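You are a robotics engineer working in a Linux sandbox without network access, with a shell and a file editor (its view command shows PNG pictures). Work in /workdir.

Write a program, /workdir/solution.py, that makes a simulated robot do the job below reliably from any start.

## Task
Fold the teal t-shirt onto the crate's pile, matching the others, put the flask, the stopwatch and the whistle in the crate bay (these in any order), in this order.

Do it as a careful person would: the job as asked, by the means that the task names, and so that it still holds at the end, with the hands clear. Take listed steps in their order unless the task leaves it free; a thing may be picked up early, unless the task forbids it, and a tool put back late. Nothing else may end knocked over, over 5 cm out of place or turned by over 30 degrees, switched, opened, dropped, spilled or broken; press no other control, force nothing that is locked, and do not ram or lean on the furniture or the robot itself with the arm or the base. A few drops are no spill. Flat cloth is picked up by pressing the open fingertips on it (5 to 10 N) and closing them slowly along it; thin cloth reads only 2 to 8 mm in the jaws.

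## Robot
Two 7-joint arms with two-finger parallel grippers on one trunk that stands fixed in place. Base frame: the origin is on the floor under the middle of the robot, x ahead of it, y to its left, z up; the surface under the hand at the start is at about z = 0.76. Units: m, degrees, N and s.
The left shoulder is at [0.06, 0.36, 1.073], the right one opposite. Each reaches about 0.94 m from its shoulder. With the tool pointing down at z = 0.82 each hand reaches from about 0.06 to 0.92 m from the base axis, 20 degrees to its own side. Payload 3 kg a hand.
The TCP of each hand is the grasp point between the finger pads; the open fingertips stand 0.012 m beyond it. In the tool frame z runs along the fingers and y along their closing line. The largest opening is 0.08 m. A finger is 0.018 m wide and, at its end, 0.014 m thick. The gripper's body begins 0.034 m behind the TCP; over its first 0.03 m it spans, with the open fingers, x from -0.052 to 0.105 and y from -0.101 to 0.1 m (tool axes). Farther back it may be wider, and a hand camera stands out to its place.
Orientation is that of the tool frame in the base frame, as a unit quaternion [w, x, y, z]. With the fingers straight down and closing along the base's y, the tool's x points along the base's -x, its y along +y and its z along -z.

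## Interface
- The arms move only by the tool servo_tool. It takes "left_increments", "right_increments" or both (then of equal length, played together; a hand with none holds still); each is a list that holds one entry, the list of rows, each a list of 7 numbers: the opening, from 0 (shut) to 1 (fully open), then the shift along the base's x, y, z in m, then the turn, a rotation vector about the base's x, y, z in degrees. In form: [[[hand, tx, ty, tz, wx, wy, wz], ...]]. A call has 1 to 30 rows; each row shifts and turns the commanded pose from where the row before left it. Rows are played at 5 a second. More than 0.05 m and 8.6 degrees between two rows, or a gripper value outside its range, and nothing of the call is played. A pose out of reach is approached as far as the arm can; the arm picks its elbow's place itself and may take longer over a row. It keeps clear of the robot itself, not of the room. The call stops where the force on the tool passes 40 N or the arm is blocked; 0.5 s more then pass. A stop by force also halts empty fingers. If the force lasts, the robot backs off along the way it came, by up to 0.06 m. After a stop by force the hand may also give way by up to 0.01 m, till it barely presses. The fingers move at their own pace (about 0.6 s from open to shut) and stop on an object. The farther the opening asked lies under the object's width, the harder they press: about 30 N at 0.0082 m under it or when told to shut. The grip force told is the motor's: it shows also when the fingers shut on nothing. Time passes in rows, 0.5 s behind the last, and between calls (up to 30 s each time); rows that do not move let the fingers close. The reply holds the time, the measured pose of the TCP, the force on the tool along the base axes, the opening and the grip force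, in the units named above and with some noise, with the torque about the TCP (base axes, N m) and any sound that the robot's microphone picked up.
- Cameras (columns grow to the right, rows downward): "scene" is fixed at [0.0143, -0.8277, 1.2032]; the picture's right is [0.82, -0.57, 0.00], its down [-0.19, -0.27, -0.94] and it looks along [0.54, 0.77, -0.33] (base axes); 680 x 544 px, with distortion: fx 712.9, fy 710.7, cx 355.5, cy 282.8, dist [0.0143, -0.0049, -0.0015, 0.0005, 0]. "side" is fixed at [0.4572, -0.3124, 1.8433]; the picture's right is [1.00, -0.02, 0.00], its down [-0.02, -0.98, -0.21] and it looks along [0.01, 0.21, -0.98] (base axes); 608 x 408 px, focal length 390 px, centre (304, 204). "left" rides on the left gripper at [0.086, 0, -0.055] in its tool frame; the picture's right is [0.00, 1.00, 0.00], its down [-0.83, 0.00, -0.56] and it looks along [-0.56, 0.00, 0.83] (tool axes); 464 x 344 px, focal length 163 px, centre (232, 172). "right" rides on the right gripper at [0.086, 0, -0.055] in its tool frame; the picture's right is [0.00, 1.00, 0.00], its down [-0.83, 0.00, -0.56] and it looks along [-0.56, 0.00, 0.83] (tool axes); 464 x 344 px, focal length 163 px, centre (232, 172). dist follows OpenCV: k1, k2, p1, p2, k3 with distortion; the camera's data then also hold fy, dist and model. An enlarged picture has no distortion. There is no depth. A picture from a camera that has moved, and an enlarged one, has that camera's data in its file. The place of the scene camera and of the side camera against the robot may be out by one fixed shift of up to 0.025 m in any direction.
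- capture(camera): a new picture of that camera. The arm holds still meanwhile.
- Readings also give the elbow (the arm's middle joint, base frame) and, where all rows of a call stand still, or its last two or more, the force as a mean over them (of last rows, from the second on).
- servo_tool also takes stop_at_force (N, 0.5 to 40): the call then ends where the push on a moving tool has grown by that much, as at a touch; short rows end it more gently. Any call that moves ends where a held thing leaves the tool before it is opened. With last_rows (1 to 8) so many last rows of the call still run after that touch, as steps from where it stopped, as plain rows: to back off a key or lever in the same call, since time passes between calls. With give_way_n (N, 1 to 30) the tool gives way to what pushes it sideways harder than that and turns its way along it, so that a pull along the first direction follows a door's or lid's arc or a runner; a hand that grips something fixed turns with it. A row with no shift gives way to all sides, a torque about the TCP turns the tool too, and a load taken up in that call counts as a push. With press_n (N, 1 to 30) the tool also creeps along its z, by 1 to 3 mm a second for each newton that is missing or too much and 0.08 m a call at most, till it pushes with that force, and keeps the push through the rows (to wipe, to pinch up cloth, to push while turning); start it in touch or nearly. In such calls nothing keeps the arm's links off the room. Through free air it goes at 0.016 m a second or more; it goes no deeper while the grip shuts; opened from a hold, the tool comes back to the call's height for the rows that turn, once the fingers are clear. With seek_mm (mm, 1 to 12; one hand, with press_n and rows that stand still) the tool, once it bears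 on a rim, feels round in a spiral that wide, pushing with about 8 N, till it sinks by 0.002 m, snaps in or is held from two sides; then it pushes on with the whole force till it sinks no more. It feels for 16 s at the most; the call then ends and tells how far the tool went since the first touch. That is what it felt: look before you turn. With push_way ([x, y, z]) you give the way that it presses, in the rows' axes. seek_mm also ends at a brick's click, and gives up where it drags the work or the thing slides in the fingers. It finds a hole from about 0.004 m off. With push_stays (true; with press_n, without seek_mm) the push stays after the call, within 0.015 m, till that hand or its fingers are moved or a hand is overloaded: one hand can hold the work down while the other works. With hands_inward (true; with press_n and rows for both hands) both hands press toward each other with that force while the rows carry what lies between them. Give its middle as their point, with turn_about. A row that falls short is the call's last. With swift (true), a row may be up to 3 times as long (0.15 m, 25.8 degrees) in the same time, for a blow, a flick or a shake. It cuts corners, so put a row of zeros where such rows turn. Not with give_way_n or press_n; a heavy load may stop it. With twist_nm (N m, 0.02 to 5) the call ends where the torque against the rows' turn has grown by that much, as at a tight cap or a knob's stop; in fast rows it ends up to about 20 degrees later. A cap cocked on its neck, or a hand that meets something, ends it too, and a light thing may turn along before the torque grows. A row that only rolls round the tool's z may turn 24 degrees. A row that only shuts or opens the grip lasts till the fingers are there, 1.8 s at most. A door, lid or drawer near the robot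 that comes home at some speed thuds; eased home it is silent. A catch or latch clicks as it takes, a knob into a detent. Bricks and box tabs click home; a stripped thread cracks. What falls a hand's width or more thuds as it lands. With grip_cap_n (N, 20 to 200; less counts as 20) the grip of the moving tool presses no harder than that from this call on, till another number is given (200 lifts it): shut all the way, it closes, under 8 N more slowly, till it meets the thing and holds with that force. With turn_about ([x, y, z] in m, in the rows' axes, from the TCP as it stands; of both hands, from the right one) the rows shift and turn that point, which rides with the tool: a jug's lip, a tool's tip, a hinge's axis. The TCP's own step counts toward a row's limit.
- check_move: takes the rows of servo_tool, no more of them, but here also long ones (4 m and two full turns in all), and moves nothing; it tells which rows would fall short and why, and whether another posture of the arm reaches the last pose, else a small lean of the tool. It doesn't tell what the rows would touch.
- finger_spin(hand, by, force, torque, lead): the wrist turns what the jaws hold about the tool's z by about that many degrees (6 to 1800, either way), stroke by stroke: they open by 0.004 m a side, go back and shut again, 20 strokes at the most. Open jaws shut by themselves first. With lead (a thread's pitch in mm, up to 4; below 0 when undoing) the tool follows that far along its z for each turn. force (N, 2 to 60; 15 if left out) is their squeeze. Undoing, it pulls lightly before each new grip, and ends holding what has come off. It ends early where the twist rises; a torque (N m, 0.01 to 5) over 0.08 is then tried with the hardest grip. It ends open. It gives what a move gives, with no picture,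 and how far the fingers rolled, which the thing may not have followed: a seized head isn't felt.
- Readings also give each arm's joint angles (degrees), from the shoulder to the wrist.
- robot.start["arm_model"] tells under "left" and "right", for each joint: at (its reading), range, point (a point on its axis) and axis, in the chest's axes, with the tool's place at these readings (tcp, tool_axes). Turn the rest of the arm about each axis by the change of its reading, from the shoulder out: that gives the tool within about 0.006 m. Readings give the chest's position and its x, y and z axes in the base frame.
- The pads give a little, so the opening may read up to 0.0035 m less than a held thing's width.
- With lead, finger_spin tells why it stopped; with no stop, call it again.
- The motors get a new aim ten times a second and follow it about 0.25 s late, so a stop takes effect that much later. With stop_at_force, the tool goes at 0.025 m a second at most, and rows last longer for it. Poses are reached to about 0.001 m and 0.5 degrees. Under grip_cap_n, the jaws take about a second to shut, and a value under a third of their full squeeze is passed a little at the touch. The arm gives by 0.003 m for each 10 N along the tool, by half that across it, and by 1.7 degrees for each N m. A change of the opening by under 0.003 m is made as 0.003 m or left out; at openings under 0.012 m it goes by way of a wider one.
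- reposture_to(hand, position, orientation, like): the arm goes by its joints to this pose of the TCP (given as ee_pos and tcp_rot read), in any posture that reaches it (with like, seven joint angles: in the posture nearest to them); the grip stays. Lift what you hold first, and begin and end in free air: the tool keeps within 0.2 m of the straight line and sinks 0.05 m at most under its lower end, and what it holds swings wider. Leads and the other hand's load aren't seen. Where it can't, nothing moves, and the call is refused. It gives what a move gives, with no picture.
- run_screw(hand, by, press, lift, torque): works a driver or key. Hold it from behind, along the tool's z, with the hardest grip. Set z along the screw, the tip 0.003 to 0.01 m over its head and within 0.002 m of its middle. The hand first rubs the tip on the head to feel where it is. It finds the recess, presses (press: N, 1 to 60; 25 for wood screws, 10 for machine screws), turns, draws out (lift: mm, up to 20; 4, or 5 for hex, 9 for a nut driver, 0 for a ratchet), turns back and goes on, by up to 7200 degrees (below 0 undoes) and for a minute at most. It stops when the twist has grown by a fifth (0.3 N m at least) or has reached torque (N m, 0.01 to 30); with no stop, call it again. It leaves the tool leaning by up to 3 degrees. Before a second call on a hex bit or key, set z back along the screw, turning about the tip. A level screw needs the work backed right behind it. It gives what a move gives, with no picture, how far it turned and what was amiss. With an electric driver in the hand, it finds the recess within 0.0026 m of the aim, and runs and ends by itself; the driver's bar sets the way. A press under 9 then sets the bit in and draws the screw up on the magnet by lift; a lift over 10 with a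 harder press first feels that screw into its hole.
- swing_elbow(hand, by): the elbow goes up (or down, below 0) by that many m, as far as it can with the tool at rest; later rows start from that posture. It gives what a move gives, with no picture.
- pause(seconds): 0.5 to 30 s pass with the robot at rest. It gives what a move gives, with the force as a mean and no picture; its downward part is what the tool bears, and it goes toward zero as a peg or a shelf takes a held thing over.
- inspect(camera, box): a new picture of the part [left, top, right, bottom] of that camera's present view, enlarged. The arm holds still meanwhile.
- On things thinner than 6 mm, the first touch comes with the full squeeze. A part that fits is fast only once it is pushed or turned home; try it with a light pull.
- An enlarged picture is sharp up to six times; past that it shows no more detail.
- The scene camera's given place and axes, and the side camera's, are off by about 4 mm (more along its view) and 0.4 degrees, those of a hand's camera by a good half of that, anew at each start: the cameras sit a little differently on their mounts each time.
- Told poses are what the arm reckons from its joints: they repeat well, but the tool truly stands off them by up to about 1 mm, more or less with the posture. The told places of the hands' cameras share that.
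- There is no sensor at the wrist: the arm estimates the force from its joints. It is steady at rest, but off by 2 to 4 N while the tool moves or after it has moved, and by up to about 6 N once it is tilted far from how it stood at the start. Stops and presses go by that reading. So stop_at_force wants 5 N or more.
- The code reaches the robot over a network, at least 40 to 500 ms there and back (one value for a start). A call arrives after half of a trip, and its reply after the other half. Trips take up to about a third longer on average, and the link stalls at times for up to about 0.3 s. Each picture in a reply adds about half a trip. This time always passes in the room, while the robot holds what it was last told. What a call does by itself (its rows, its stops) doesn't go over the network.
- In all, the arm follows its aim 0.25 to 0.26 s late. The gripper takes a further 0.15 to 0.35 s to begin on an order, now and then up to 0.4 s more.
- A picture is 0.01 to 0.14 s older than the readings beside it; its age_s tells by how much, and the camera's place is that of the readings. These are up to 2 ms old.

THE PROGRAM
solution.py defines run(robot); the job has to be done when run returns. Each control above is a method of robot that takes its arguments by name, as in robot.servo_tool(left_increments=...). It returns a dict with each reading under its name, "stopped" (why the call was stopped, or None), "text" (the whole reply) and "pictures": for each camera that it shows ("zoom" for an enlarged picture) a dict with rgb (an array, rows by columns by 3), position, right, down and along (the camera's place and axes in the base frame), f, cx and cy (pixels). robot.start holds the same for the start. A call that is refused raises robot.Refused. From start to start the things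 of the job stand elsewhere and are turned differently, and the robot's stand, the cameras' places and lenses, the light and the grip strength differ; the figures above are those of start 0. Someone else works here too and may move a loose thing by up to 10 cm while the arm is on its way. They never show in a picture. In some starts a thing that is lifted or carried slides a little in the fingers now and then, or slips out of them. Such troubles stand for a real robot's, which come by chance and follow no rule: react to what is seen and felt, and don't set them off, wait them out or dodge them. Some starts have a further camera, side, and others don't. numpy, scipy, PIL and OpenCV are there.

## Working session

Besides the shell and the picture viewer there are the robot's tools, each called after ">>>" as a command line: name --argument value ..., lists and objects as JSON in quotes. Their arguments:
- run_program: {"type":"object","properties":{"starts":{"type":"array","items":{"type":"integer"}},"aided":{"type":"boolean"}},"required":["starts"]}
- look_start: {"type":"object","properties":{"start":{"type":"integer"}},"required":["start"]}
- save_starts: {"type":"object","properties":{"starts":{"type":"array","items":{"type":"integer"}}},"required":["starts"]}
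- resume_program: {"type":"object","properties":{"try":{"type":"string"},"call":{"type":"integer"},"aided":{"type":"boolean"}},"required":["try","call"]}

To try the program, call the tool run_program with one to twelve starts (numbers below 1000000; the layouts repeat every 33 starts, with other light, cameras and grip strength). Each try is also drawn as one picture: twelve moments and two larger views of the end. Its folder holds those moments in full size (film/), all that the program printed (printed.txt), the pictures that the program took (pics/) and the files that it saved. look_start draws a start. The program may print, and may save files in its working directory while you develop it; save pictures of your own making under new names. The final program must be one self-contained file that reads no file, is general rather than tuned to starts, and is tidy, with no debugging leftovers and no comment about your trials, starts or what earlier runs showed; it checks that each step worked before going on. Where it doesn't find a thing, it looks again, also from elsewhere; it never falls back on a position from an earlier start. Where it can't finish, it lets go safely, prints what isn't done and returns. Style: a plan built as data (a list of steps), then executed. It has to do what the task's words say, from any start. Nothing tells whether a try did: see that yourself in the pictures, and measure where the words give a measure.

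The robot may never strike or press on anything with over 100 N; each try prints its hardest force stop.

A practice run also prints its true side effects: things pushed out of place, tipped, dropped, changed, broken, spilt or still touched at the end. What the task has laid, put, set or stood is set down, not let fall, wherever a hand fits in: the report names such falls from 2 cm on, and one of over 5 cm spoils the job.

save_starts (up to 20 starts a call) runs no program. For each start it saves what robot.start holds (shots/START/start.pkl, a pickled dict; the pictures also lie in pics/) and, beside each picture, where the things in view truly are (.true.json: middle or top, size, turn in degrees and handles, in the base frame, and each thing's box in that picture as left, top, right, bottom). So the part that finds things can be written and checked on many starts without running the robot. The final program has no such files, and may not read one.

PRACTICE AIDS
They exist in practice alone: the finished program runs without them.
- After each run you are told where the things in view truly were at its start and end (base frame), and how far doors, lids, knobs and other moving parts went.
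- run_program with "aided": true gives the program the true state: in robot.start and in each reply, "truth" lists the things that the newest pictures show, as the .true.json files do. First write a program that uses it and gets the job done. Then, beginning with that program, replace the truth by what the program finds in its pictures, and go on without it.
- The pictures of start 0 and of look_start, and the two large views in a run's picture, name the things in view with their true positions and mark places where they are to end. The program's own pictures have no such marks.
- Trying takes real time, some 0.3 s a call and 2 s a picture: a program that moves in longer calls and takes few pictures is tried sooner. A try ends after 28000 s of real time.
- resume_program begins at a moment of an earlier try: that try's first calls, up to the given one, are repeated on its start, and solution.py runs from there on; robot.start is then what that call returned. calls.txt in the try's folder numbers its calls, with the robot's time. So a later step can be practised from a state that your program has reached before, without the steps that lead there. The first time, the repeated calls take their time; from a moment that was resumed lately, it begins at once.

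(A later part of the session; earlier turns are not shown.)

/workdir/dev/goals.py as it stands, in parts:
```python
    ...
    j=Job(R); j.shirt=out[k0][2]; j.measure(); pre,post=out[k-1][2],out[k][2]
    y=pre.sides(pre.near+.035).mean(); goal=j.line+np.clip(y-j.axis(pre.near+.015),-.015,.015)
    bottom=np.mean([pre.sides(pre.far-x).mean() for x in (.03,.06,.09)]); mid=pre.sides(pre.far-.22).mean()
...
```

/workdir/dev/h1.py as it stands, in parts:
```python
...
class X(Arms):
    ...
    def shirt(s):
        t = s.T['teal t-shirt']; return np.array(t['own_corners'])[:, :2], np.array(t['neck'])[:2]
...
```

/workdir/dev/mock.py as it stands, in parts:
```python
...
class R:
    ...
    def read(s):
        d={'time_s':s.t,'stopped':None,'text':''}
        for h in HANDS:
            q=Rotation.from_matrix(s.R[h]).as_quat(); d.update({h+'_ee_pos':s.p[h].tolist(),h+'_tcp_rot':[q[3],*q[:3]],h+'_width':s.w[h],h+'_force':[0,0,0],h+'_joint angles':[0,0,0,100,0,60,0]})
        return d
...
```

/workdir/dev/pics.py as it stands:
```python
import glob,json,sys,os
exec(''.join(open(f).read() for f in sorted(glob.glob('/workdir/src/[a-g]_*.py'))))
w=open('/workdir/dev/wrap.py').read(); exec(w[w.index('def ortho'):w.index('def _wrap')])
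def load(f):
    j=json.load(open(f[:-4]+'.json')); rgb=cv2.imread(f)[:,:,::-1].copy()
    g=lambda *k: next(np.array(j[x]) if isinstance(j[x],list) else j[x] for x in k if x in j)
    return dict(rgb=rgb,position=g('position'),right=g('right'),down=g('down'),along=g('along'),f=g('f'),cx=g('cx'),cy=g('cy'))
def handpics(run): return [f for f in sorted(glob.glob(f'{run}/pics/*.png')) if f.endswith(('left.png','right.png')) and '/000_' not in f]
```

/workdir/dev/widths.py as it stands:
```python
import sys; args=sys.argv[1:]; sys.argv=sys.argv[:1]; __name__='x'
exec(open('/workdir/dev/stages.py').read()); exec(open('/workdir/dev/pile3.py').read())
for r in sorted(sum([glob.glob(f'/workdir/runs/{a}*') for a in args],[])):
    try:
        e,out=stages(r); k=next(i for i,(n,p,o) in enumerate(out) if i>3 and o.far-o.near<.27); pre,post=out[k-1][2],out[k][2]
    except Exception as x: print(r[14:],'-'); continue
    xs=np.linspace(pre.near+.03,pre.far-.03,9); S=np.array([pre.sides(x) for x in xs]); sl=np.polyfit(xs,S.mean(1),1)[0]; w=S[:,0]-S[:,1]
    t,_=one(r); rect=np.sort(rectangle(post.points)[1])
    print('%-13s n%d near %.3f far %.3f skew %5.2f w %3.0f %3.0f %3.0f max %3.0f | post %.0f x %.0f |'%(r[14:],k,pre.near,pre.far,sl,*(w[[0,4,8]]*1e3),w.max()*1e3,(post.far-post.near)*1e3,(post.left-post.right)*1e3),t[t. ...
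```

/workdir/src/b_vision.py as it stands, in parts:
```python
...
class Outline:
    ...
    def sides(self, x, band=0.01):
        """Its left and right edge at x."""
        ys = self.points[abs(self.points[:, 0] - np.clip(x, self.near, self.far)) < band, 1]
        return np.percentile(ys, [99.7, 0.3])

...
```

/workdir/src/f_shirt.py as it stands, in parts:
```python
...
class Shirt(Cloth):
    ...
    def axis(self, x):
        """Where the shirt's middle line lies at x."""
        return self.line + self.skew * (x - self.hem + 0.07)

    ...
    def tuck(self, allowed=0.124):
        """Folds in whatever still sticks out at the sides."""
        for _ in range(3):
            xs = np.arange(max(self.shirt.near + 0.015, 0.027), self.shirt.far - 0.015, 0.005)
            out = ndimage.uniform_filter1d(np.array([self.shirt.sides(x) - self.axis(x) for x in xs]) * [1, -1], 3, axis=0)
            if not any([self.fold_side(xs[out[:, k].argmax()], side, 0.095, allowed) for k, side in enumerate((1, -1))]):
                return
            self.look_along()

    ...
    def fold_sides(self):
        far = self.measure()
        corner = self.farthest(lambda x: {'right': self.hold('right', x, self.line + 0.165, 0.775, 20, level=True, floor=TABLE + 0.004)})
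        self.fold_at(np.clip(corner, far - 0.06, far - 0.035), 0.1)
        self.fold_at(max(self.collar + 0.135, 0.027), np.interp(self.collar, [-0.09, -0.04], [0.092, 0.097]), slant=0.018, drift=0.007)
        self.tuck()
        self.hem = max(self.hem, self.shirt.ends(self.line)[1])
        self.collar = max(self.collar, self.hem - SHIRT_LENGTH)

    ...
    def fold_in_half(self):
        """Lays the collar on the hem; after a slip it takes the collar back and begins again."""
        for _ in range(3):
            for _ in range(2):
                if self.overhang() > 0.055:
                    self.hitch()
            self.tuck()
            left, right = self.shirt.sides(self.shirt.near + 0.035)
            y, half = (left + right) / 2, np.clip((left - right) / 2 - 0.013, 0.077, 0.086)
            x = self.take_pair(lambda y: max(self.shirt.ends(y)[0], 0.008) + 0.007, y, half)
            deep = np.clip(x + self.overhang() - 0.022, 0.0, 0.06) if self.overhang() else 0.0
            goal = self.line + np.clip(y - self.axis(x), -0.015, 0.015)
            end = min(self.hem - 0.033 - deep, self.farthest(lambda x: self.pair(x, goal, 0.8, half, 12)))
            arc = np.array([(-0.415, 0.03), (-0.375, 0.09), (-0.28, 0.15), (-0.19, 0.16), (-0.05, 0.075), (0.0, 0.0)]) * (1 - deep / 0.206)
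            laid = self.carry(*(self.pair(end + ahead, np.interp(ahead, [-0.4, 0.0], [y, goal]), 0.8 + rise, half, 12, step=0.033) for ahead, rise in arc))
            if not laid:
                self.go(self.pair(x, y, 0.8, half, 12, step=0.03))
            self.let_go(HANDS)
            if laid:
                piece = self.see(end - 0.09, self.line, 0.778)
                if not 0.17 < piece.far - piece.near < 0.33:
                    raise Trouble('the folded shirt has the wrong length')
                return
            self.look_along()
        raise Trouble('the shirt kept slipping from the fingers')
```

```bash
cd /workdir && python3 - <<'E'
p='src/f_shirt.py'; s=open(p).read()
for a,b in (("far - 0.035), 0.1)","far - 0.035), 0.102)"),("[0.092, 0.097]), slant","[0.095, 0.099]), slant"),("side, 0.095, allowed)","side, 0.097, allowed)"),
            ("goal = self.line + np.clip(y - self.axis(x), -0.015, 0.015)","goal = self.shirt.sides(self.shirt.far - 0.1, 0.1).mean()")):
    assert s.count(a)==1,a; s=s.replace(a,b)
open(p,'w').write(s)
E
sed -i 's/goal=j.line+np.clip(y-j.axis(pre.near+.015),-.015,.015)/old=j.line+np.clip(y-j.axis(pre.near+.015),-.015,.015); goal=pre.sides(pre.far-.1,.1).mean(); print("shift %3.0f"%((goal-old)*1e3),end=" ")/' dev/goals.py; python3 dev/goals.py | cut -c1-120
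nproc; for b in $(ls runs | cut -c1-3 | sort -u); do n=$(ls -d runs/${b}_* | wc -l); t=$(tail -qn1 runs/${b}_*/log.txt 2>/dev/null | awk '{if($1+0>m)m=$1+0}END{print m}'); echo -n "$b:$n:$t  "; done
```

```text
shift -10 303 6 near   6 goal  -6 bottom -19 mid  -4 | goal-bottom  13 print  -8 neck  -1 width 235
shift   8 304 6 near   2 goal   3 bottom  -1 mid   3 | goal-bottom   3 print   5 neck  17 width 224
shift   2 305 6 near   9 goal   3 bottom  -3 mid   7 | goal-bottom   6 print  -3 neck -32 width 228
shift  -1 306 6 near   6 goal  -1 bottom  -9 mid   7 | goal-bottom   8 print  -8 neck -13 width 222
shift  -9 307 7 near   5 goal  -7 bottom -12 mid   2 | goal-bottom   4 print  -2 neck  14 width 216
shift -16 309 6 near -11 goal  -9 bottom  -7 mid -13 | goal-bottom  -2 print   9 neck  16 width 224
shift   6 310 9 near   3 goal   3 bottom -12 mid  -0 | goal-bottom  15 print   6 neck   5 width 244
shift   2 311 6 near  16 goal   1 bottom  -6 mid   8 | goal-bottom   7 print  -4 neck  14 width 226
shift  -6 312 7 near   5 goal  -2 bottom  -6 mid   0 | goal-bottom   5 print   8 neck   6 width 214
shift  -8 313 7 near  11 goal  -2 bottom  -9 mid   5 | goal-bottom   8 print   3 neck  12 width 210
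shift  -1 314 7 near   3 goal   1 bottom   1 mid  -5 | goal-bottom  -0 print -23 neck  -6 width 240
shift  -0 315 6 near   7 goal   2 bottom  -6 mid   6 | goal-bottom   7 print  -9 neck   2 width 221
shift -12 316 7 near  20 goal   3 bottom -11 mid  10 | goal-bottom  15 print  15 neck  35 width 221
shift  10 317 6 near   8 goal   4 bottom  -3 mid   8 | goal-bottom   6 print  -1 neck   4 width 196
shift  -3 318 7 near  16 goal   8 bottom   5 mid  12 | goal-bottom   2 print  -2 neck -11 width 239
shift   2 319 7 near  -3 goal  -2 bottom  -5 mid  -2 | goal-bottom   3 print   4 neck  24 width 216
shift  11 320 6 near   7 goal   4 bottom  -3 mid   6 | goal-bottom   8 print -11 neck  -1 width 201
[ 6.400e+00  2.000e-01 -6.200e+00  2.900e+00  6.400e+00 -1.200e+00
  5.000e+00  2.222e+02]
[ 0.52  0.21 -0.66  0.39  1.    0.18  0.11  0.06]
2
003:1:  004:12:  005:6:1702  006:6:1393  007:6:1153  008:1:508  009:6:3147  010:1:203  011:1:228  012:6:390  013:6:  014:6:756  015:6:1957  016:1:788  017:1:148  018:1:108  019:1:99  020:6:3898  021:6:5696  022:1:1896  023:8:3128  024:6:3047  025:6:3500  026:6:4418  027:6:2403  028:1:  029:6:  030:1:  031:1:47  032:1:261  033:1:408  034:6:  035:6:2959  
```

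```bash
cd /workdir && cat src/[a-g]_*.py > solution.py && python3 -m py_compile solution.py && wc -l solution.py src/*.py && ls runs 2>/dev/null | tail -5; ls
```

```text
  1206 solution.py
   199 src/a_motion.py
   246 src/b_vision.py
   111 src/c_room.py
   143 src/d_gear.py
   121 src/e_cloth.py
   227 src/f_shirt.py
   159 src/g_pile.py
  2412 total
035_start316
035_start317
035_start318
035_start319
035_start320
__pycache__
dev
pics
runs
shots
solution.py
src
start0
tmp
tools_sheet.py
```

>>> run_program --starts '[321,323,324,326,327,328]'

```text
start 321: the program ran to its end; ended at 419 s after 191 calls; force stops 0; side effects: none; picture: runs/036_start321/film.png
truly, at the start (base frame, m): teal t-shirt middle [0.631, -0.195, 0.79], its own corners (two of the hem, then the upper outer ends) [[0.553, -0.178, 0.762], [0.621, -0.224, 0.765], [0.624, -0.281, 0.761], [0.571, -0.108, 0.761]], the middle of its top edge [0.732, -0.214, 0.769], 18% lying open; flask middle [0.554, 0.496, 0.836], turned -98.0 degrees; crate bay top [0.686, 0.41, 0.768], turned -90.0 degrees; stopwatch middle [0.555, 0.406, 0.778], turned -90.0 degrees; whistle middle [0.551, 0.316, 0.778], turned -78.0 degrees; gear board middle [0.553, 0.403, 0.764], turned -90.0 degrees
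truly, at the end (base frame, m): teal t-shirt middle [0.886, 0.412, 0.822], its own corners (two of the hem, then the upper outer ends) [[1.005, 0.425, 0.82], [0.998, 0.359, 0.825], [0.938, 0.42, 0.815], [0.898, 0.472, 0.822]], the middle of its top edge [0.994, 0.428, 0.826], 27% lying open; flask middle [0.695, 0.504, 0.835], turned -115.0 degrees; crate bay top [0.696, 0.409, 0.768], turned -90.0 degrees; stopwatch middle [0.702, 0.373, 0.777], turned -130.0 degrees; whistle middle [0.713, 0.323, 0.777], turned -163.0 degrees; squad crate middle [0.84, 0.409, 0.787], turned -90.0 degrees; gear board middle [0.553, 0.403, 0.764], turned -90.0 degrees; folded teal t-shirt middle [0.892, 0.414, 0.799], turned -89.0 degrees; folded teal t-shirt middle [0.889, 0.411, 0.778], turned -90.0 degrees; table box right latch middle [0.723, 0.786, 0.879], turned to 148.0 degrees (shut 0.0, open 150.0)
truly, parts that move: kitchen scale tare button slides from 0 (shut) to 2 (open) mm: -0 at the start, -0 to -0 on the way, -0 at the end; dial turns from 0 (shut) to 355 (open) degrees: 0 at the start, 0 to 0 on the way, 0 at the end; table box carry handle turns from 0 (shut) to 92 (open) degrees: -0 at the start, -0 to -0 on the way, -0 at the end; table box right latch turns from 0 (shut) to 150 (open) degrees: 148 at the start, 148 to 148 on the way, 148 at the end

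start 323: the program ran to its end; ended at 432 s after 193 calls; force stops 0; side effects: none; picture: runs/036_start323/film.png
truly, at the start (base frame, m): teal t-shirt middle [0.562, -0.439, 0.79], its own corners (two of the hem, then the upper outer ends) [[0.484, -0.42, 0.762], [0.552, -0.468, 0.765], [0.553, -0.525, 0.761], [0.505, -0.351, 0.761]], the middle of its top edge [0.662, -0.461, 0.769], 18% lying open; flask middle [0.518, 0.333, 0.836], turned -96.0 degrees; crate bay top [0.636, 0.264, 0.768], turned -89.0 degrees; stopwatch middle [0.522, 0.243, 0.778], turned -88.0 degrees; whistle middle [0.521, 0.153, 0.778], turned -76.0 degrees; gear board middle [0.521, 0.24, 0.764], turned -88.0 degrees; squad crate middle [0.78, 0.265, 0.787], turned -89.0 degrees; folded teal t-shirt middle [0.832, 0.27, 0.799], turned -89.0 degrees; folded teal t-shirt middle [0.83, 0.267, 0.778], turned -90.0 degrees; table box right latch middle [0.667, 0.665, 0.879], turned to 148.0 degrees (shut 0.0, open 150.0)
truly, at the end (base frame, m): teal t-shirt middle [0.83, 0.275, 0.823], its own corners (two of the hem, then the upper outer ends) [[0.952, 0.285, 0.816], [0.945, 0.241, 0.818], [0.857, 0.224, 0.817], [0.811, 0.354, 0.818]], the middle of its top edge [0.934, 0.299, 0.82], 28% lying open; flask middle [0.642, 0.364, 0.835], turned -90.0 degrees; crate bay top [0.644, 0.265, 0.768], turned -89.0 degrees; stopwatch middle [0.652, 0.23, 0.777], turned -124.0 degrees; whistle middle [0.641, 0.172, 0.777], turned 21.0 degrees; squad crate middle [0.788, 0.267, 0.787], turned -89.0 degrees; folded teal t-shirt middle [0.84, 0.273, 0.799], turned -88.0 degrees; gear board middle [0.521, 0.24, 0.764], turned -88.0 degrees; folded teal t-shirt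 middle [0.837, 0.27, 0.778], turned -90.0 degrees
truly, parts that move: table box right latch turns from 0 (shut) to 150 (open) degrees: 148 at the start, 148 to 148 on the way, 148 at the end; dial turns from 0 (shut) to 355 (open) degrees: 0 at the start, 0 to 0 on the way, 0 at the end; table box carry handle turns from 0 (shut) to 92 (open) degrees: -0 at the start, -0 to -0 on the way, -0 at the end; kitchen scale tare button slides from 0 (shut) to 2 (open) mm: -0 at the start, -0 to -0 on the way, -0 at the end

start 324: the program ran to its end; ended at 446 s after 183 calls; force stops 0; side effects: none; picture: runs/036_start324/film.png
truly, at the start (base frame, m): teal t-shirt middle [0.315, -0.65, 0.79], its own corners (two of the hem, then the upper outer ends) [[0.237, -0.631, 0.762], [0.304, -0.679, 0.765], [0.304, -0.736, 0.761], [0.259, -0.562, 0.761]], the middle of its top edge [0.415, -0.674, 0.769], 18% lying open; flask middle [0.261, 0.092, 0.836], turned -99.0 degrees; crate bay top [0.386, 0.01, 0.768], turned -90.0 degrees; stopwatch middle [0.261, 0.002, 0.778], turned -91.0 degrees; whistle middle [0.256, -0.087, 0.778], turned -79.0 degrees; gear board middle [0.26, -0.001, 0.764], turned -91.0 degrees; squad crate middle [0.53, 0.01, 0.787], turned -90.0 degrees; folded teal t-shirt middle [0.582, 0.014, 0.799], turned -89.0 degrees; folded teal t-shirt middle [0.58, 0.011, 0.778], turned -91.0 degrees
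truly, at the end (base frame, m): teal t-shirt middle [0.573, 0.01, 0.823], its own corners (two of the hem, then the upper outer ends) [[0.658, 0.038, 0.821], [0.689, -0.029, 0.82], [0.565, -0.071, 0.818], [0.589, 0.101, 0.822]], the middle of its top edge [0.694, -0.022, 0.821], 28% lying open; flask middle [0.381, 0.109, 0.835], turned -46.0 degrees; crate bay top [0.386, 0.01, 0.768], turned -90.0 degrees; stopwatch middle [0.386, -0.024, 0.777], turned -133.0 degrees; whistle middle [0.37, -0.081, 0.777], turned 19.0 degrees; squad crate middle [0.53, 0.01, 0.787], turned -90.0 degrees; folded teal t-shirt middle [0.582, 0.014, 0.799], turned -89.0 degrees; gear board middle [0.26, -0.001, 0.764], turned -91.0 degrees; folded teal t-shirt middle [0.58, 0.011, 0.778], turned -91.0 degrees; kitchen scale tare button middle [0.494, -0.865, 0.779], slid to -0.0 (shut 0.0, open 0.002)
truly, parts that move: table box right latch turns from 0 (shut) to 150 (open) degrees: 148 at the start, 148 to 148 on the way, 148 at the end; table box left latch turns from 0 (shut) to 150 (open) degrees: 148 at the start, 148 to 148 on the way, 148 at the end; kitchen scale tare button slides from 0 (shut) to 2 (open) mm: -0 at the start, -0 to -0 on the way, -0 at the end; dial turns from 0 (shut) to 355 (open) degrees: 0 at the start, 0 to 0 on the way, 0 at the end; table box carry handle turns from 0 (shut) to 92 (open) degrees: -0 at the start, -0 to -0 on the way, -0 at the end

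start 326: the program ran to its end; ended at 597 s after 245 calls; force stops 4, the hardest at 55 N; side effects: none; picture: runs/036_start326/film.png
truly, at the start (base frame, m): teal t-shirt middle [0.375, -0.438, 0.79], its own corners (two of the hem, then the upper outer ends) [[0.299, -0.411, 0.762], [0.361, -0.466, 0.765], [0.356, -0.522, 0.761], [0.328, -0.344, 0.761]], the middle of its top edge [0.472, -0.471, 0.769], 18% lying open; flask middle [0.32, 0.311, 0.836], turned -98.0 degrees; crate bay top [0.436, 0.26, 0.768], turned -90.0 degrees; stopwatch middle [0.321, 0.221, 0.778], turned -90.0 degrees; whistle middle [0.317, 0.131, 0.778], turned -78.0 degrees; folded teal t-shirt middle [0.632, 0.264, 0.799], turned -89.0 degrees; squad crate middle [0.58, 0.26, 0.787], turned -90.0 degrees; folded teal t-shirt middle [0.63, 0.261, 0.778], turned -91.0 degrees; table box carry handle middle [0.887, -0.24, 0.777], turned to -0.0 degrees (shut 0.0, open 92.0); box lid middle [0.9, -0.24, 0.766], turned -92.0 degrees; gear board middle [0.32, 0.218, 0.764], turned -90.0 degrees; table box right latch middle [0.48, 0.652, 0.879], turned to 148.0 degrees (shut 0.0, open 150.0); dial middle [0.85, -0.485, 0.808], turned to 0.0 degrees (shut 0.0, open 355.0)
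truly, at the end (base frame, m): teal t-shirt middle [0.617, 0.26, 0.824], its own corners (two of the hem, then the upper outer ends) [[0.707, 0.261, 0.817], [0.656, 0.196, 0.816], [0.674, 0.236, 0.814], [0.66, 0.229, 0.828]], the middle of its top edge [0.746, 0.256, 0.811], 28% lying open; flask middle [0.433, 0.359, 0.835], turned -88.0 degrees; crate bay top [0.436, 0.26, 0.768], turned -90.0 degrees; stopwatch middle [0.437, 0.222, 0.777], turned -129.0 degrees; whistle middle [0.37, 0.18, 0.774], turned 107.0 degrees; gear board middle [0.32, 0.218, 0.764], turned -90.0 degrees; squad crate middle [0.58, 0.26, 0.787], turned -90.0 degrees; folded teal t-shirt middle [0.633, 0.264, 0.799], turned -89.0 degrees; folded teal t-shirt middle [0.63, 0.261, 0.778], turned -91.0 degrees; kitchen scale tare button middle [0.544, -0.615, 0.779], slid to -0.0 (shut 0.0, open 0.002); kitchen scale middle [0.63, -0.56, 0.769], turned -90.0 degrees
truly, parts that move: table box carry handle turns from 0 (shut) to 92 (open) degrees: -0 at the start, -0 to -0 on the way, -0 at the end; table box right latch turns from 0 (shut) to 150 (open) degrees: 148 at the start, 148 to 148 on the way, 148 at the end; dial turns from 0 (shut) to 355 (open) degrees: 0 at the start, 0 to 0 on the way, 0 at the end; kitchen scale tare button slides from 0 (shut) to 2 (open) mm: -0 at the start, -0 to -0 on the way, -0 at the end; table box left latch turns from 0 (shut) to 150 (open) degrees: 148 at the start, 148 to 148 on the way, 148 at the end
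Not done: put the whistle in the bay (the whistle is not in the bay).

start 327: the program ran to its end; ended at 481 s after 196 calls; force stops 0; side effects: none; picture: runs/036_start327/film.png
truly, at the start (base frame, m): teal t-shirt middle [0.576, -0.397, 0.79], its own corners (two of the hem, then the upper outer ends) [[0.502, -0.366, 0.762], [0.561, -0.424, 0.765], [0.553, -0.48, 0.761], [0.533, -0.301, 0.761]], the middle of its top edge [0.671, -0.434, 0.769], 18% lying open; flask middle [0.507, 0.335, 0.836], turned -96.0 degrees; crate bay top [0.636, 0.26, 0.768], turned -90.0 degrees; stopwatch middle [0.512, 0.245, 0.778], turned -88.0 degrees; whistle middle [0.511, 0.155, 0.778], turned -76.0 degrees; gear board middle [0.511, 0.242, 0.764], turned -88.0 degrees; table box right latch middle [0.677, 0.635, 0.879], turned to 148.0 degrees (shut 0.0, open 150.0); squad crate middle [0.78, 0.26, 0.787], turned -90.0 degrees
truly, at the end (base frame, m): teal t-shirt middle [0.825, 0.263, 0.825], its own corners (two of the hem, then the upper outer ends) [[0.918, 0.276, 0.827], [0.895, 0.28, 0.82], [0.857, 0.202, 0.833], [0.825, 0.365, 0.824]], the middle of its top edge [0.939, 0.274, 0.811], 26% lying open; flask middle [0.641, 0.357, 0.835], turned -91.0 degrees; crate bay top [0.644, 0.257, 0.768], turned -89.0 degrees; stopwatch middle [0.644, 0.217, 0.777], turned -125.0 degrees; whistle middle [0.632, 0.161, 0.777], turned 15.0 degrees; squad crate middle [0.788, 0.258, 0.787], turned -89.0 degrees; folded teal t-shirt middle [0.836, 0.263, 0.799], turned -90.0 degrees; gear board middle [0.511, 0.242, 0.764], turned -88.0 degrees; folded teal t-shirt middle [0.838, 0.26, 0.778], turned -90.0 degrees
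truly, parts that move: table box right latch turns from 0 (shut) to 150 (open) degrees: 148 at the start, 148 to 148 on the way, 148 at the end; dial turns from 0 (shut) to 355 (open) degrees: 0 at the start, 0 to 0 on the way, 0 at the end; table box carry handle turns from 0 (shut) to 92 (open) degrees: -0 at the start, -0 to -0 on the way, -0 at the end; kitchen scale tare button slides from 0 (shut) to 2 (open) mm: -0 at the start, -0 to -0 on the way, -0 at the end

start 328: the program ran to its end; ended at 422 s after 183 calls; force stops 0; side effects: none; picture: runs/036_start328/film.png
truly, at the start (base frame, m): teal t-shirt middle [0.473, -0.419, 0.79], its own corners (two of the hem, then the upper outer ends) [[0.393, -0.411, 0.762], [0.467, -0.449, 0.765], [0.475, -0.505, 0.761], [0.404, -0.34, 0.761]], the middle of its top edge [0.575, -0.427, 0.769], 18% lying open; flask middle [0.43, 0.296, 0.836], turned -99.0 degrees; crate bay top [0.536, 0.26, 0.768], turned -90.0 degrees; stopwatch middle [0.429, 0.206, 0.778], turned -91.0 degrees; whistle middle [0.424, 0.116, 0.778], turned -79.0 degrees; folded teal t-shirt middle [0.732, 0.264, 0.799], turned -89.0 degrees; squad crate middle [0.68, 0.26, 0.787], turned -90.0 degrees; folded teal t-shirt middle [0.73, 0.261, 0.778], turned -91.0 degrees; gear board middle [0.428, 0.203, 0.764], turned -91.0 degrees
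truly, at the end (base frame, m): teal t-shirt middle [0.732, 0.259, 0.823], its own corners (two of the hem, then the upper outer ends) [[0.845, 0.276, 0.821], [0.845, 0.249, 0.82], [0.709, 0.19, 0.818], [0.737, 0.283, 0.826]], the middle of its top edge [0.844, 0.245, 0.831], 27% lying open; flask middle [0.544, 0.353, 0.835], turned -84.0 degrees; crate bay top [0.544, 0.255, 0.768], turned -90.0 degrees; stopwatch middle [0.551, 0.22, 0.777], turned -72.0 degrees; whistle middle [0.53, 0.161, 0.777], turned 11.0 degrees; gear board middle [0.428, 0.202, 0.764], turned -91.0 degrees; squad crate middle [0.688, 0.256, 0.787], turned -90.0 degrees; folded teal t-shirt middle [0.74, 0.261, 0.799], turned -89.0 degrees; folded teal t-shirt middle [0.737, 0.258, 0.778], turned -90.0 degrees
truly, parts that move: table box right latch turns from 0 (shut) to 150 (open) degrees: 148 at the start, 148 to 148 on the way, 148 at the end; kitchen scale tare button slides from 0 (shut) to 2 (open) mm: -0 at the start, -0 to -0 on the way, -0 at the end; dial turns from 0 (shut) to 355 (open) degrees: 0 at the start, 0 to 0 on the way, 0 at the end; table box carry handle turns from 0 (shut) to 92 (open) degrees: -0 at the start, -0 to -0 on the way, -0 at the end
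```

```bash
cd /workdir; python3 dev/widths.py 036; python3 dev/pile3.py 036; cat runs/036_start326/printed.txt | cut -c1-200 | tail -30; cat src/d_gear.py
```

```text
036_start321  n6 near -0.004 far 0.440 skew -0.03 w 181 190 178 max 192 | post 216 x 196 | x -124  121 y -117  103 size 0.245 0.220 fill 0.90
036_start323  n6 near -0.004 far 0.456 skew -0.04 w 198 200 174 max 200 | post 232 x 210 | x -125  124 y -101  110 size 0.249 0.211 fill 0.94
036_start324  n6 near 0.074 far 0.530 skew -0.02 w 172 197 180 max 198 | post 247 x 204 | x -119  124 y -116  110 size 0.244 0.226 fill 0.92
036_start326  n6 near 0.082 far 0.520 skew -0.04 w 177 174 178 max 188 | post 230 x 220 | x -128  114 y -124  104 size 0.242 0.228 fill 0.90
036_start327  n7 near 0.010 far 0.484 skew  0.02 w 178 177 184 max 188 | post 254 x 208 | x -124  111 y -104  102 size 0.235 0.206 fill 0.93
036_start328  n6 near 0.034 far 0.507 skew -0.06 w 196 206 181 max 212 | post 230 x 226 | x -119  121 y -114  112 size 0.239 0.226 fill 0.96
036_start321 145_left.png off 0.17 x -124  121 y -117  103 size 0.245 0.220 fill 0.90
036_start323 152_left.png off 0.20 x -125  124 y -101  110 size 0.249 0.211 fill 0.94
036_start324 137_left.png off 0.04 x -119  124 y -116  110 size 0.244 0.226 fill 0.92
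036_start326 127_left.png off 0.01 x -128  114 y -124  104 size 0.242 0.228 fill 0.90
036_start327 146_left.png off 0.15 x -124  111 y -104  102 size 0.235 0.206 fill 0.93
036_start328 138_left.png off 0.08 x -119  121 y -114  112 size 0.239 0.226 fill 0.96
Not done: put the whistle in the bay (the whistle is not in the bay).


GEAR = {
    'flask': dict(find=find_flask, width=(0.036, 0.056), opening=1.0, radius=0.026, slot=0.1, hold=0.108),
    'stopwatch': dict(find=find_stopwatch, width=(0.044, 0.058), opening=0.9, radius=0.034, slot=-0.033, hold=0.015),
    'whistle': dict(find=find_whistle, width=(0.011, 0.028), opening=0.47, radius=0.034, slot=-0.089, hold=0.015),
}
OUTLOOKS = [(-0.08, 0.0, 1.1, 0.2), (-0.04, 0.15, 1.06, 0.2), (-0.04, -0.15, 1.06, 0.2), (0.0, 0.0, 1.2, 0.32),
            (0.1, 0.3, 1.1, 0.25), (0.1, -0.3, 1.1, 0.25)]


class Gear(Room):
    """Puts the small things in the crate's bay."""

    def in_bay(self, xy):
        return bool((abs(self.bay.local(xy)) < [0.05, 0.134]).all())

    def spot(self, name, view, hand, centre, radius):
        """Place and direction of a thing, taken from an enlarged picture where that shows it."""
        find = GEAR[name]['find']
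        rough = find(view, centre, radius)
        near = self.close_up(hand, view, rough[0] if rough else centre, BOARD + 0.02, 0.13 if rough else radius)
        return find(near, rough[0] if rough else centre, 0.04 if rough else radius) or rough

    def search(self, name, first):
        """Looks for a thing in front of the crate and farther round it, beginning with the given one of its outlooks."""
        for x, y, z, radius in np.roll(OUTLOOKS, -first, axis=0):
            centre = self.bay.world(x, y)
            hand = self.best_hand(centre, self.bay.origin)
            view = self.look(centre, hand, z)
            found = self.spot(name, view, hand, centre, radius)
            if found:
                others = {n: GEAR[n]['find'](view, centre, radius) for n in GEAR if n != name}
                return found, {n: f[0] for n, f in others.items() if f}
        raise Trouble('the %s was not found' % name)

    def grasp_yaw(self, name, hand, xy, way, others):
        """The turn of the hand that grips the thing rightly and leaves the most room round fingers and body."""
        def room(yaw):
            frame = Frame(xy, yaw)
            fingers = frame.world(*np.meshgrid([-0.01, 0.01], np.array([-1, 1]) * (0.04 * GEAR[name]['opening'] + 0.016)))
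            gaps = [(abs(self.bay.local(fingers) - [0.144, 0.0]) - [0.2, 0.14]).max(-1).min()]
            for n, place in others.items():
                tall = n == 'flask'
                outline = body(pose(xy, 0.0, yaw))[:, :2] if tall else fingers
                gaps.append(np.linalg.norm(outline - place, axis=-1).min() - GEAR[n]['radius'])
            return min(*gaps, 0.02) - 1e-5 * abs(wrap(yaw - self.bay.yaw))
        if way is None:
            return bearing(hand, xy)
        offsets = (0, 180) if name == 'whistle' else (0, 15, -15, 30, -30, 180, 165, 195, 150, 210)
        yaws = [way + o + 360 * k for o in offsets for k in (-2, -1, 0, 1)]
        yaws = [y for y in yaws if wrist_allows(hand, xy, y)]
        return max(yaws, key=lambda y: room(y) - 1e-5 * abs(y - self.bay.yaw))

    def touch_down(self, hand, lowest, step=0.004):
        """Lowers the hand till it, or what it holds, meets something, and eases off."""
        rows = [[self.aim[hand][6], 0, 0, -step, 0, 0, 0]] * min(max(int(np.ceil((self.place(hand)[2] - lowest) / step)), 1), 28)
        self.send({hand: rows}, stop_at_force=7)
        self.aim[hand][:3] = self.place(hand)

    def pick(self, name, hand, xy, way, others):
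        """Takes the thing up; gives the pose at which it was gripped, or None if it is not in the hand."""
        kind = GEAR[name]
        for _ in range(4):
            yaw = self.grasp_yaw(name, hand, xy, way, others)
            self.travel({hand: reach(hand, xy, BOARD + kind['hold'] + 0.1, yaw, 1.0)})
            found = self.spot(name, self.picture(hand), hand, xy, 0.13)
            if not found:
                return None
            moved = np.linalg.norm(found[0] - xy)
            xy, way = found
            if moved < 0.015:
                break
        if way is not None:
            yaw = min((self.grasp_yaw(name, hand, xy, way, others) + 180 * k for k in (-2, -1, 0, 1, 2)), key=lambda y: abs(y - yaw))
        z = BOARD + kind['hold']
        above = [{hand: reach(hand, xy, z + rise, yaw, kind['opening'], True), 'step': 0.025, 'rows': 3} for rise in (0.05, 0.012 * (name != 'flask'))]
        if self.go(*above):
            return None
        if name != 'flask':
            self.touch_down(hand, TABLE + 0.008, 0.002)
            self.go({hand: self.at(hand, z=self.aim[hand][2] + 0.002)})
        taken = self.at(hand, grip=0.0)
        self.go({hand: taken, 'rows': 4}, grip_cap_n=40)
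        if self.holds(name, hand):
            self.go({hand: raised(taken, 0.03), 'step': 0.015}, {hand: raised(taken, 0.09)})
        return taken if self.holds(name, hand) else None

    def holds(self, name, hand):
        low, high = GEAR[name]['width']
        return low < self.width(hand) < high

    def set_down(self, name, hand, taken):
        """Lowers the thing in its slot as level as it lay; if it meets something, tries a little aside, and at last takes it back."""
        slot, floor = GEAR[name]['slot'], BAY_FLOOR + GEAR[name]['hold']
        xy = self.bay.world(0.0, slot)
        yaws = [y for y in self.bay.yaw + np.array([0, -180, 180]) if wrist_allows(hand, xy, y)]
        yaw = yaws[0] if abs(yaws[0] - bearing(hand, xy)) < 100 else yaws[-1]
        lean, over = taken[4:6] @ direction(taken[3]) * direction(yaw), max(taken[2] + 0.09, 0.95)
        self.go({hand: self.at(hand, z=over)}, {hand: reach(hand, xy, over, yaw, lean=lean), 'step': 0.035})
        for x, y in ((0.0, 0.0), (0.0, -0.006), (-0.01, 0.005), (0.01, -0.004), (0.0, -0.012)):
            if not self.holds(name, hand):
                break
            xy = self.bay.world(x, slot + y * np.sign(slot if name != 'stopwatch' else 1))
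            above = reach(hand, xy, floor + 0.06, yaw, level=True, lean=lean)
            if not self.go({hand: self.at(hand, z=max(self.aim[hand][2], above[2]))}, {hand: above, 'step': 0.025}):
                self.touch_down(hand, floor - 0.02)
                if self.aim[hand][2] < floor + (0.02 if name == 'flask' else 0.009):
                    break
        else:
            self.go({hand: self.at(hand, z=over)}, {hand: raised(taken, over - taken[2])}, {hand: raised(taken, 0.03)})
            self.touch_down(hand, taken[2] - 0.01)
        self.open_and_leave(hand)

    def open_and_leave(self, hand):
        grip = min((self.width(hand) + 0.008) / 0.08, 1.0)
        self.go({hand: self.at(hand, grip=grip), 'rows': 4})
        self.go({hand: self.at(hand, z=self.aim[hand][2] + 0.05), 'step': 0.02}, {hand: self.at(hand, z=max(self.aim[hand][2] + 0.06, 0.98))})

    def free_hands(self):
        """Sets down whatever a hand still holds, and lifts the hands clear."""
        for hand in HANDS:
            if self.aim[hand][6] == 0 and self.width(hand) > 0.001:
                self.touch_down(hand, TABLE + 0.015)
            if self.aim[hand][6] == 0 or self.aim[hand][2] < 0.95:
                self.open_and_leave(hand)

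    def stow(self, name):
        """Puts one thing in the bay, and looks that it lies there."""
        for attempt in range(6):
            self.find_bay()
            (xy, way), others = self.search(name, attempt // 2)
            if self.in_bay(xy):
                return
            if attempt == 5:
                break
            hand = self.best_hand(xy, self.bay.world(0.0, GEAR[name]['slot']), self.bay.origin, measure=slack if way is None else ease)
            taken = self.pick(name, hand, xy, way, others)
            if taken is None:
                self.open_and_leave(hand)
            else:
                self.set_down(name, hand, taken)
        raise Trouble('the %s is not in the bay' % name)
```

View /workdir/runs/036_start326/film.png

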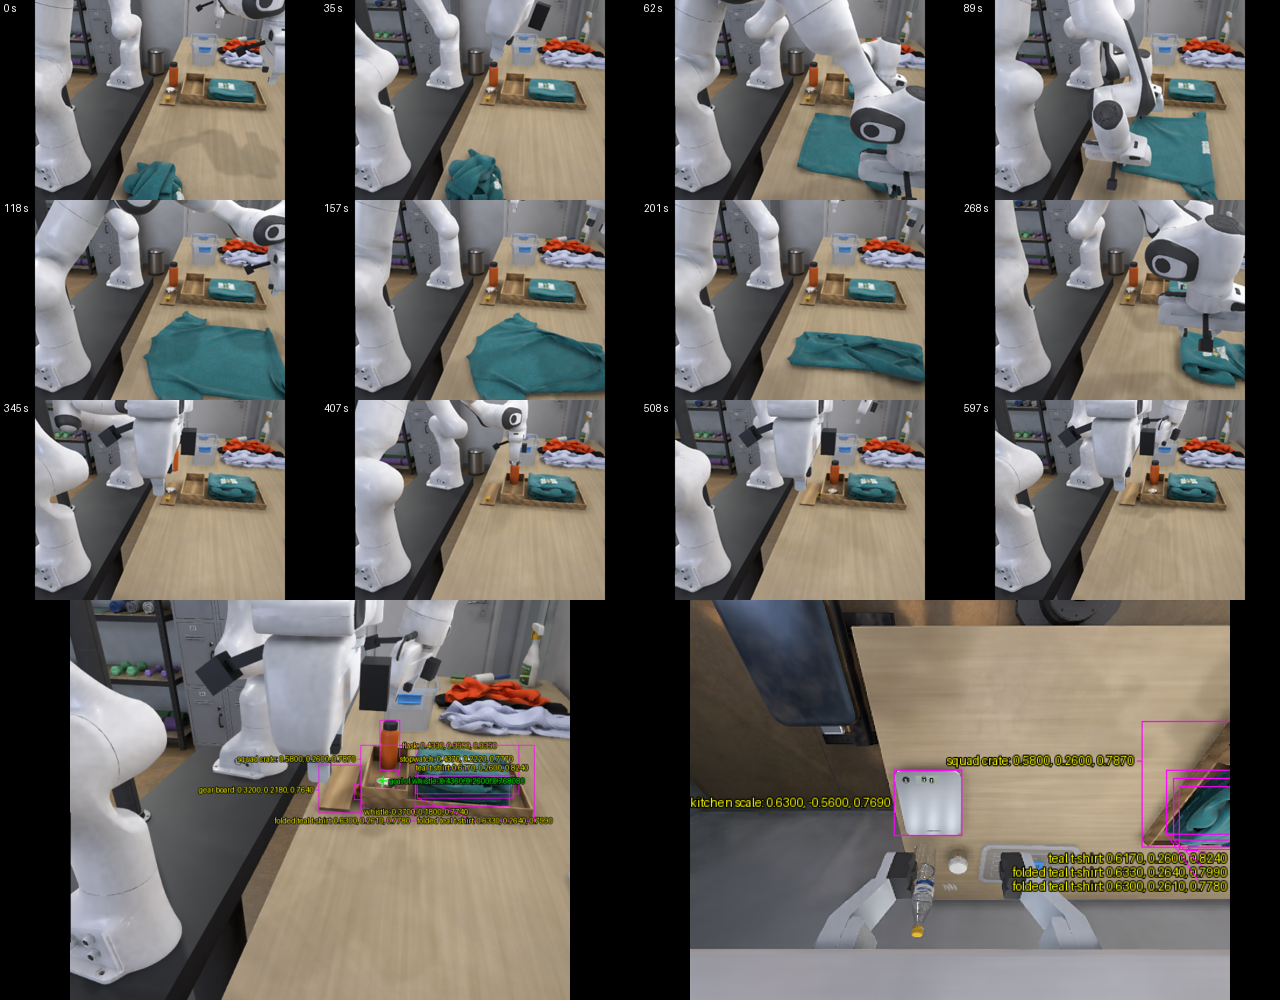

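```bash
cd /workdir; ls runs/036_start326/pics/*.png | tail -90 | xargs -n1 basename | tr '\n' ' '; echo; sed -n 165,250p runs/036_start326/calls.txt | cut -c1-150
```

```text
000_left.png 000_right.png 000_scene.png 000_side.png 002_left.png 003_right.png 006_left.png 008_right.png 020_right.png 037_right.png 054_right.png 075_right.png 094_right.png 109_right.png 111_left.png 127_left.png 129_left.png 134_right.png 135_zoom.png 139_left.png 140_zoom.png 152_left.png 156_right.png 157_zoom.png 161_left.png 166_right.png 167_zoom.png 169_right.png 170_zoom.png 185_left.png 190_right.png 191_zoom.png 195_left.png 200_right.png 201_zoom.png 203_right.png 204_zoom.png 217_left.png 221_right.png 222_zoom.png 224_right.png 225_zoom.png 233_left.png 235_left.png 236_zoom.png 239_left.png 240_zoom.png 243_right.png 244_zoom.png 251_left.png 253_left.png 254_zoom.png 257_left.png 258_zoom.png 261_right.png 262_zoom.png 269_left.png 271_left.png 272_zoom.png 275_right.png 276_zoom.png 282_left.png 285_left.png 286_zoom.png 
165 457.4 s inspect
166 460.3 s servo_tool
167 460.6 s capture
168 461.0 s inspect
169 463.1 s servo_tool
170 465.8 s servo_tool
171 466.8 s servo_tool
172 468.7 s servo_tool
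173 470.3 s servo_tool
174 471.9 s servo_tool
175 474.0 s servo_tool
176 475.6 s servo_tool
177 479.3 s servo_tool
178 481.2 s reposture_to
179 483.5 s reposture_to
180 483.7 s capture
181 488.3 s servo_tool
182 490.7 s reposture_to
183 493.1 s reposture_to
184 493.4 s capture
185 493.8 s inspect
186 496.7 s servo_tool
187 497.0 s capture
188 497.4 s inspect
189 499.5 s servo_tool
190 501.2 s servo_tool
191 503.2 s servo_tool
192 507.6 s servo_tool
193 509.5 s reposture_to
194 512.7 s reposture_to
195 512.9 s capture
196 515.9 s servo_tool
197 516.1 s capture
198 516.6 s inspect
199 519.7 s servo_tool
200 522.0 s reposture_to
201 522.2 s capture
202 522.7 s inspect
203 527.2 s servo_tool
204 529.1 s reposture_to
205 529.3 s capture
206 529.7 s inspect
207 531.6 s servo_tool
208 533.1 s servo_tool
209 535.1 s servo_tool
210 538.9 s servo_tool
211 541.0 s reposture_to
212 541.2 s capture
213 543.4 s servo_tool
214 543.7 s capture
215 544.2 s inspect
216 546.5 s servo_tool
217 548.1 s reposture_to
218 548.4 s capture
219 548.8 s inspect
220 553.3 s servo_tool
221 555.1 s reposture_to
222 555.4 s capture
223 555.8 s inspect
224 557.9 s servo_tool
225 560.0 s servo_tool
226 562.0 s servo_tool
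227 566.0 s servo_tool
228 568.1 s reposture_to
229 568.4 s capture
230 570.5 s servo_tool
231 570.8 s capture
232 571.3 s inspect
233 576.4 s servo_tool
234 578.7 s reposture_to
235 578.9 s capture
236 579.3 s inspect
237 581.2 s servo_tool
238 584.2 s servo_tool
239 586.1 s servo_tool
240 590.6 s servo_tool
241 593.7 s reposture_to
242 594.0 s capture
243 596.2 s servo_tool
244 596.4 s capture
245 596.8 s inspect
```

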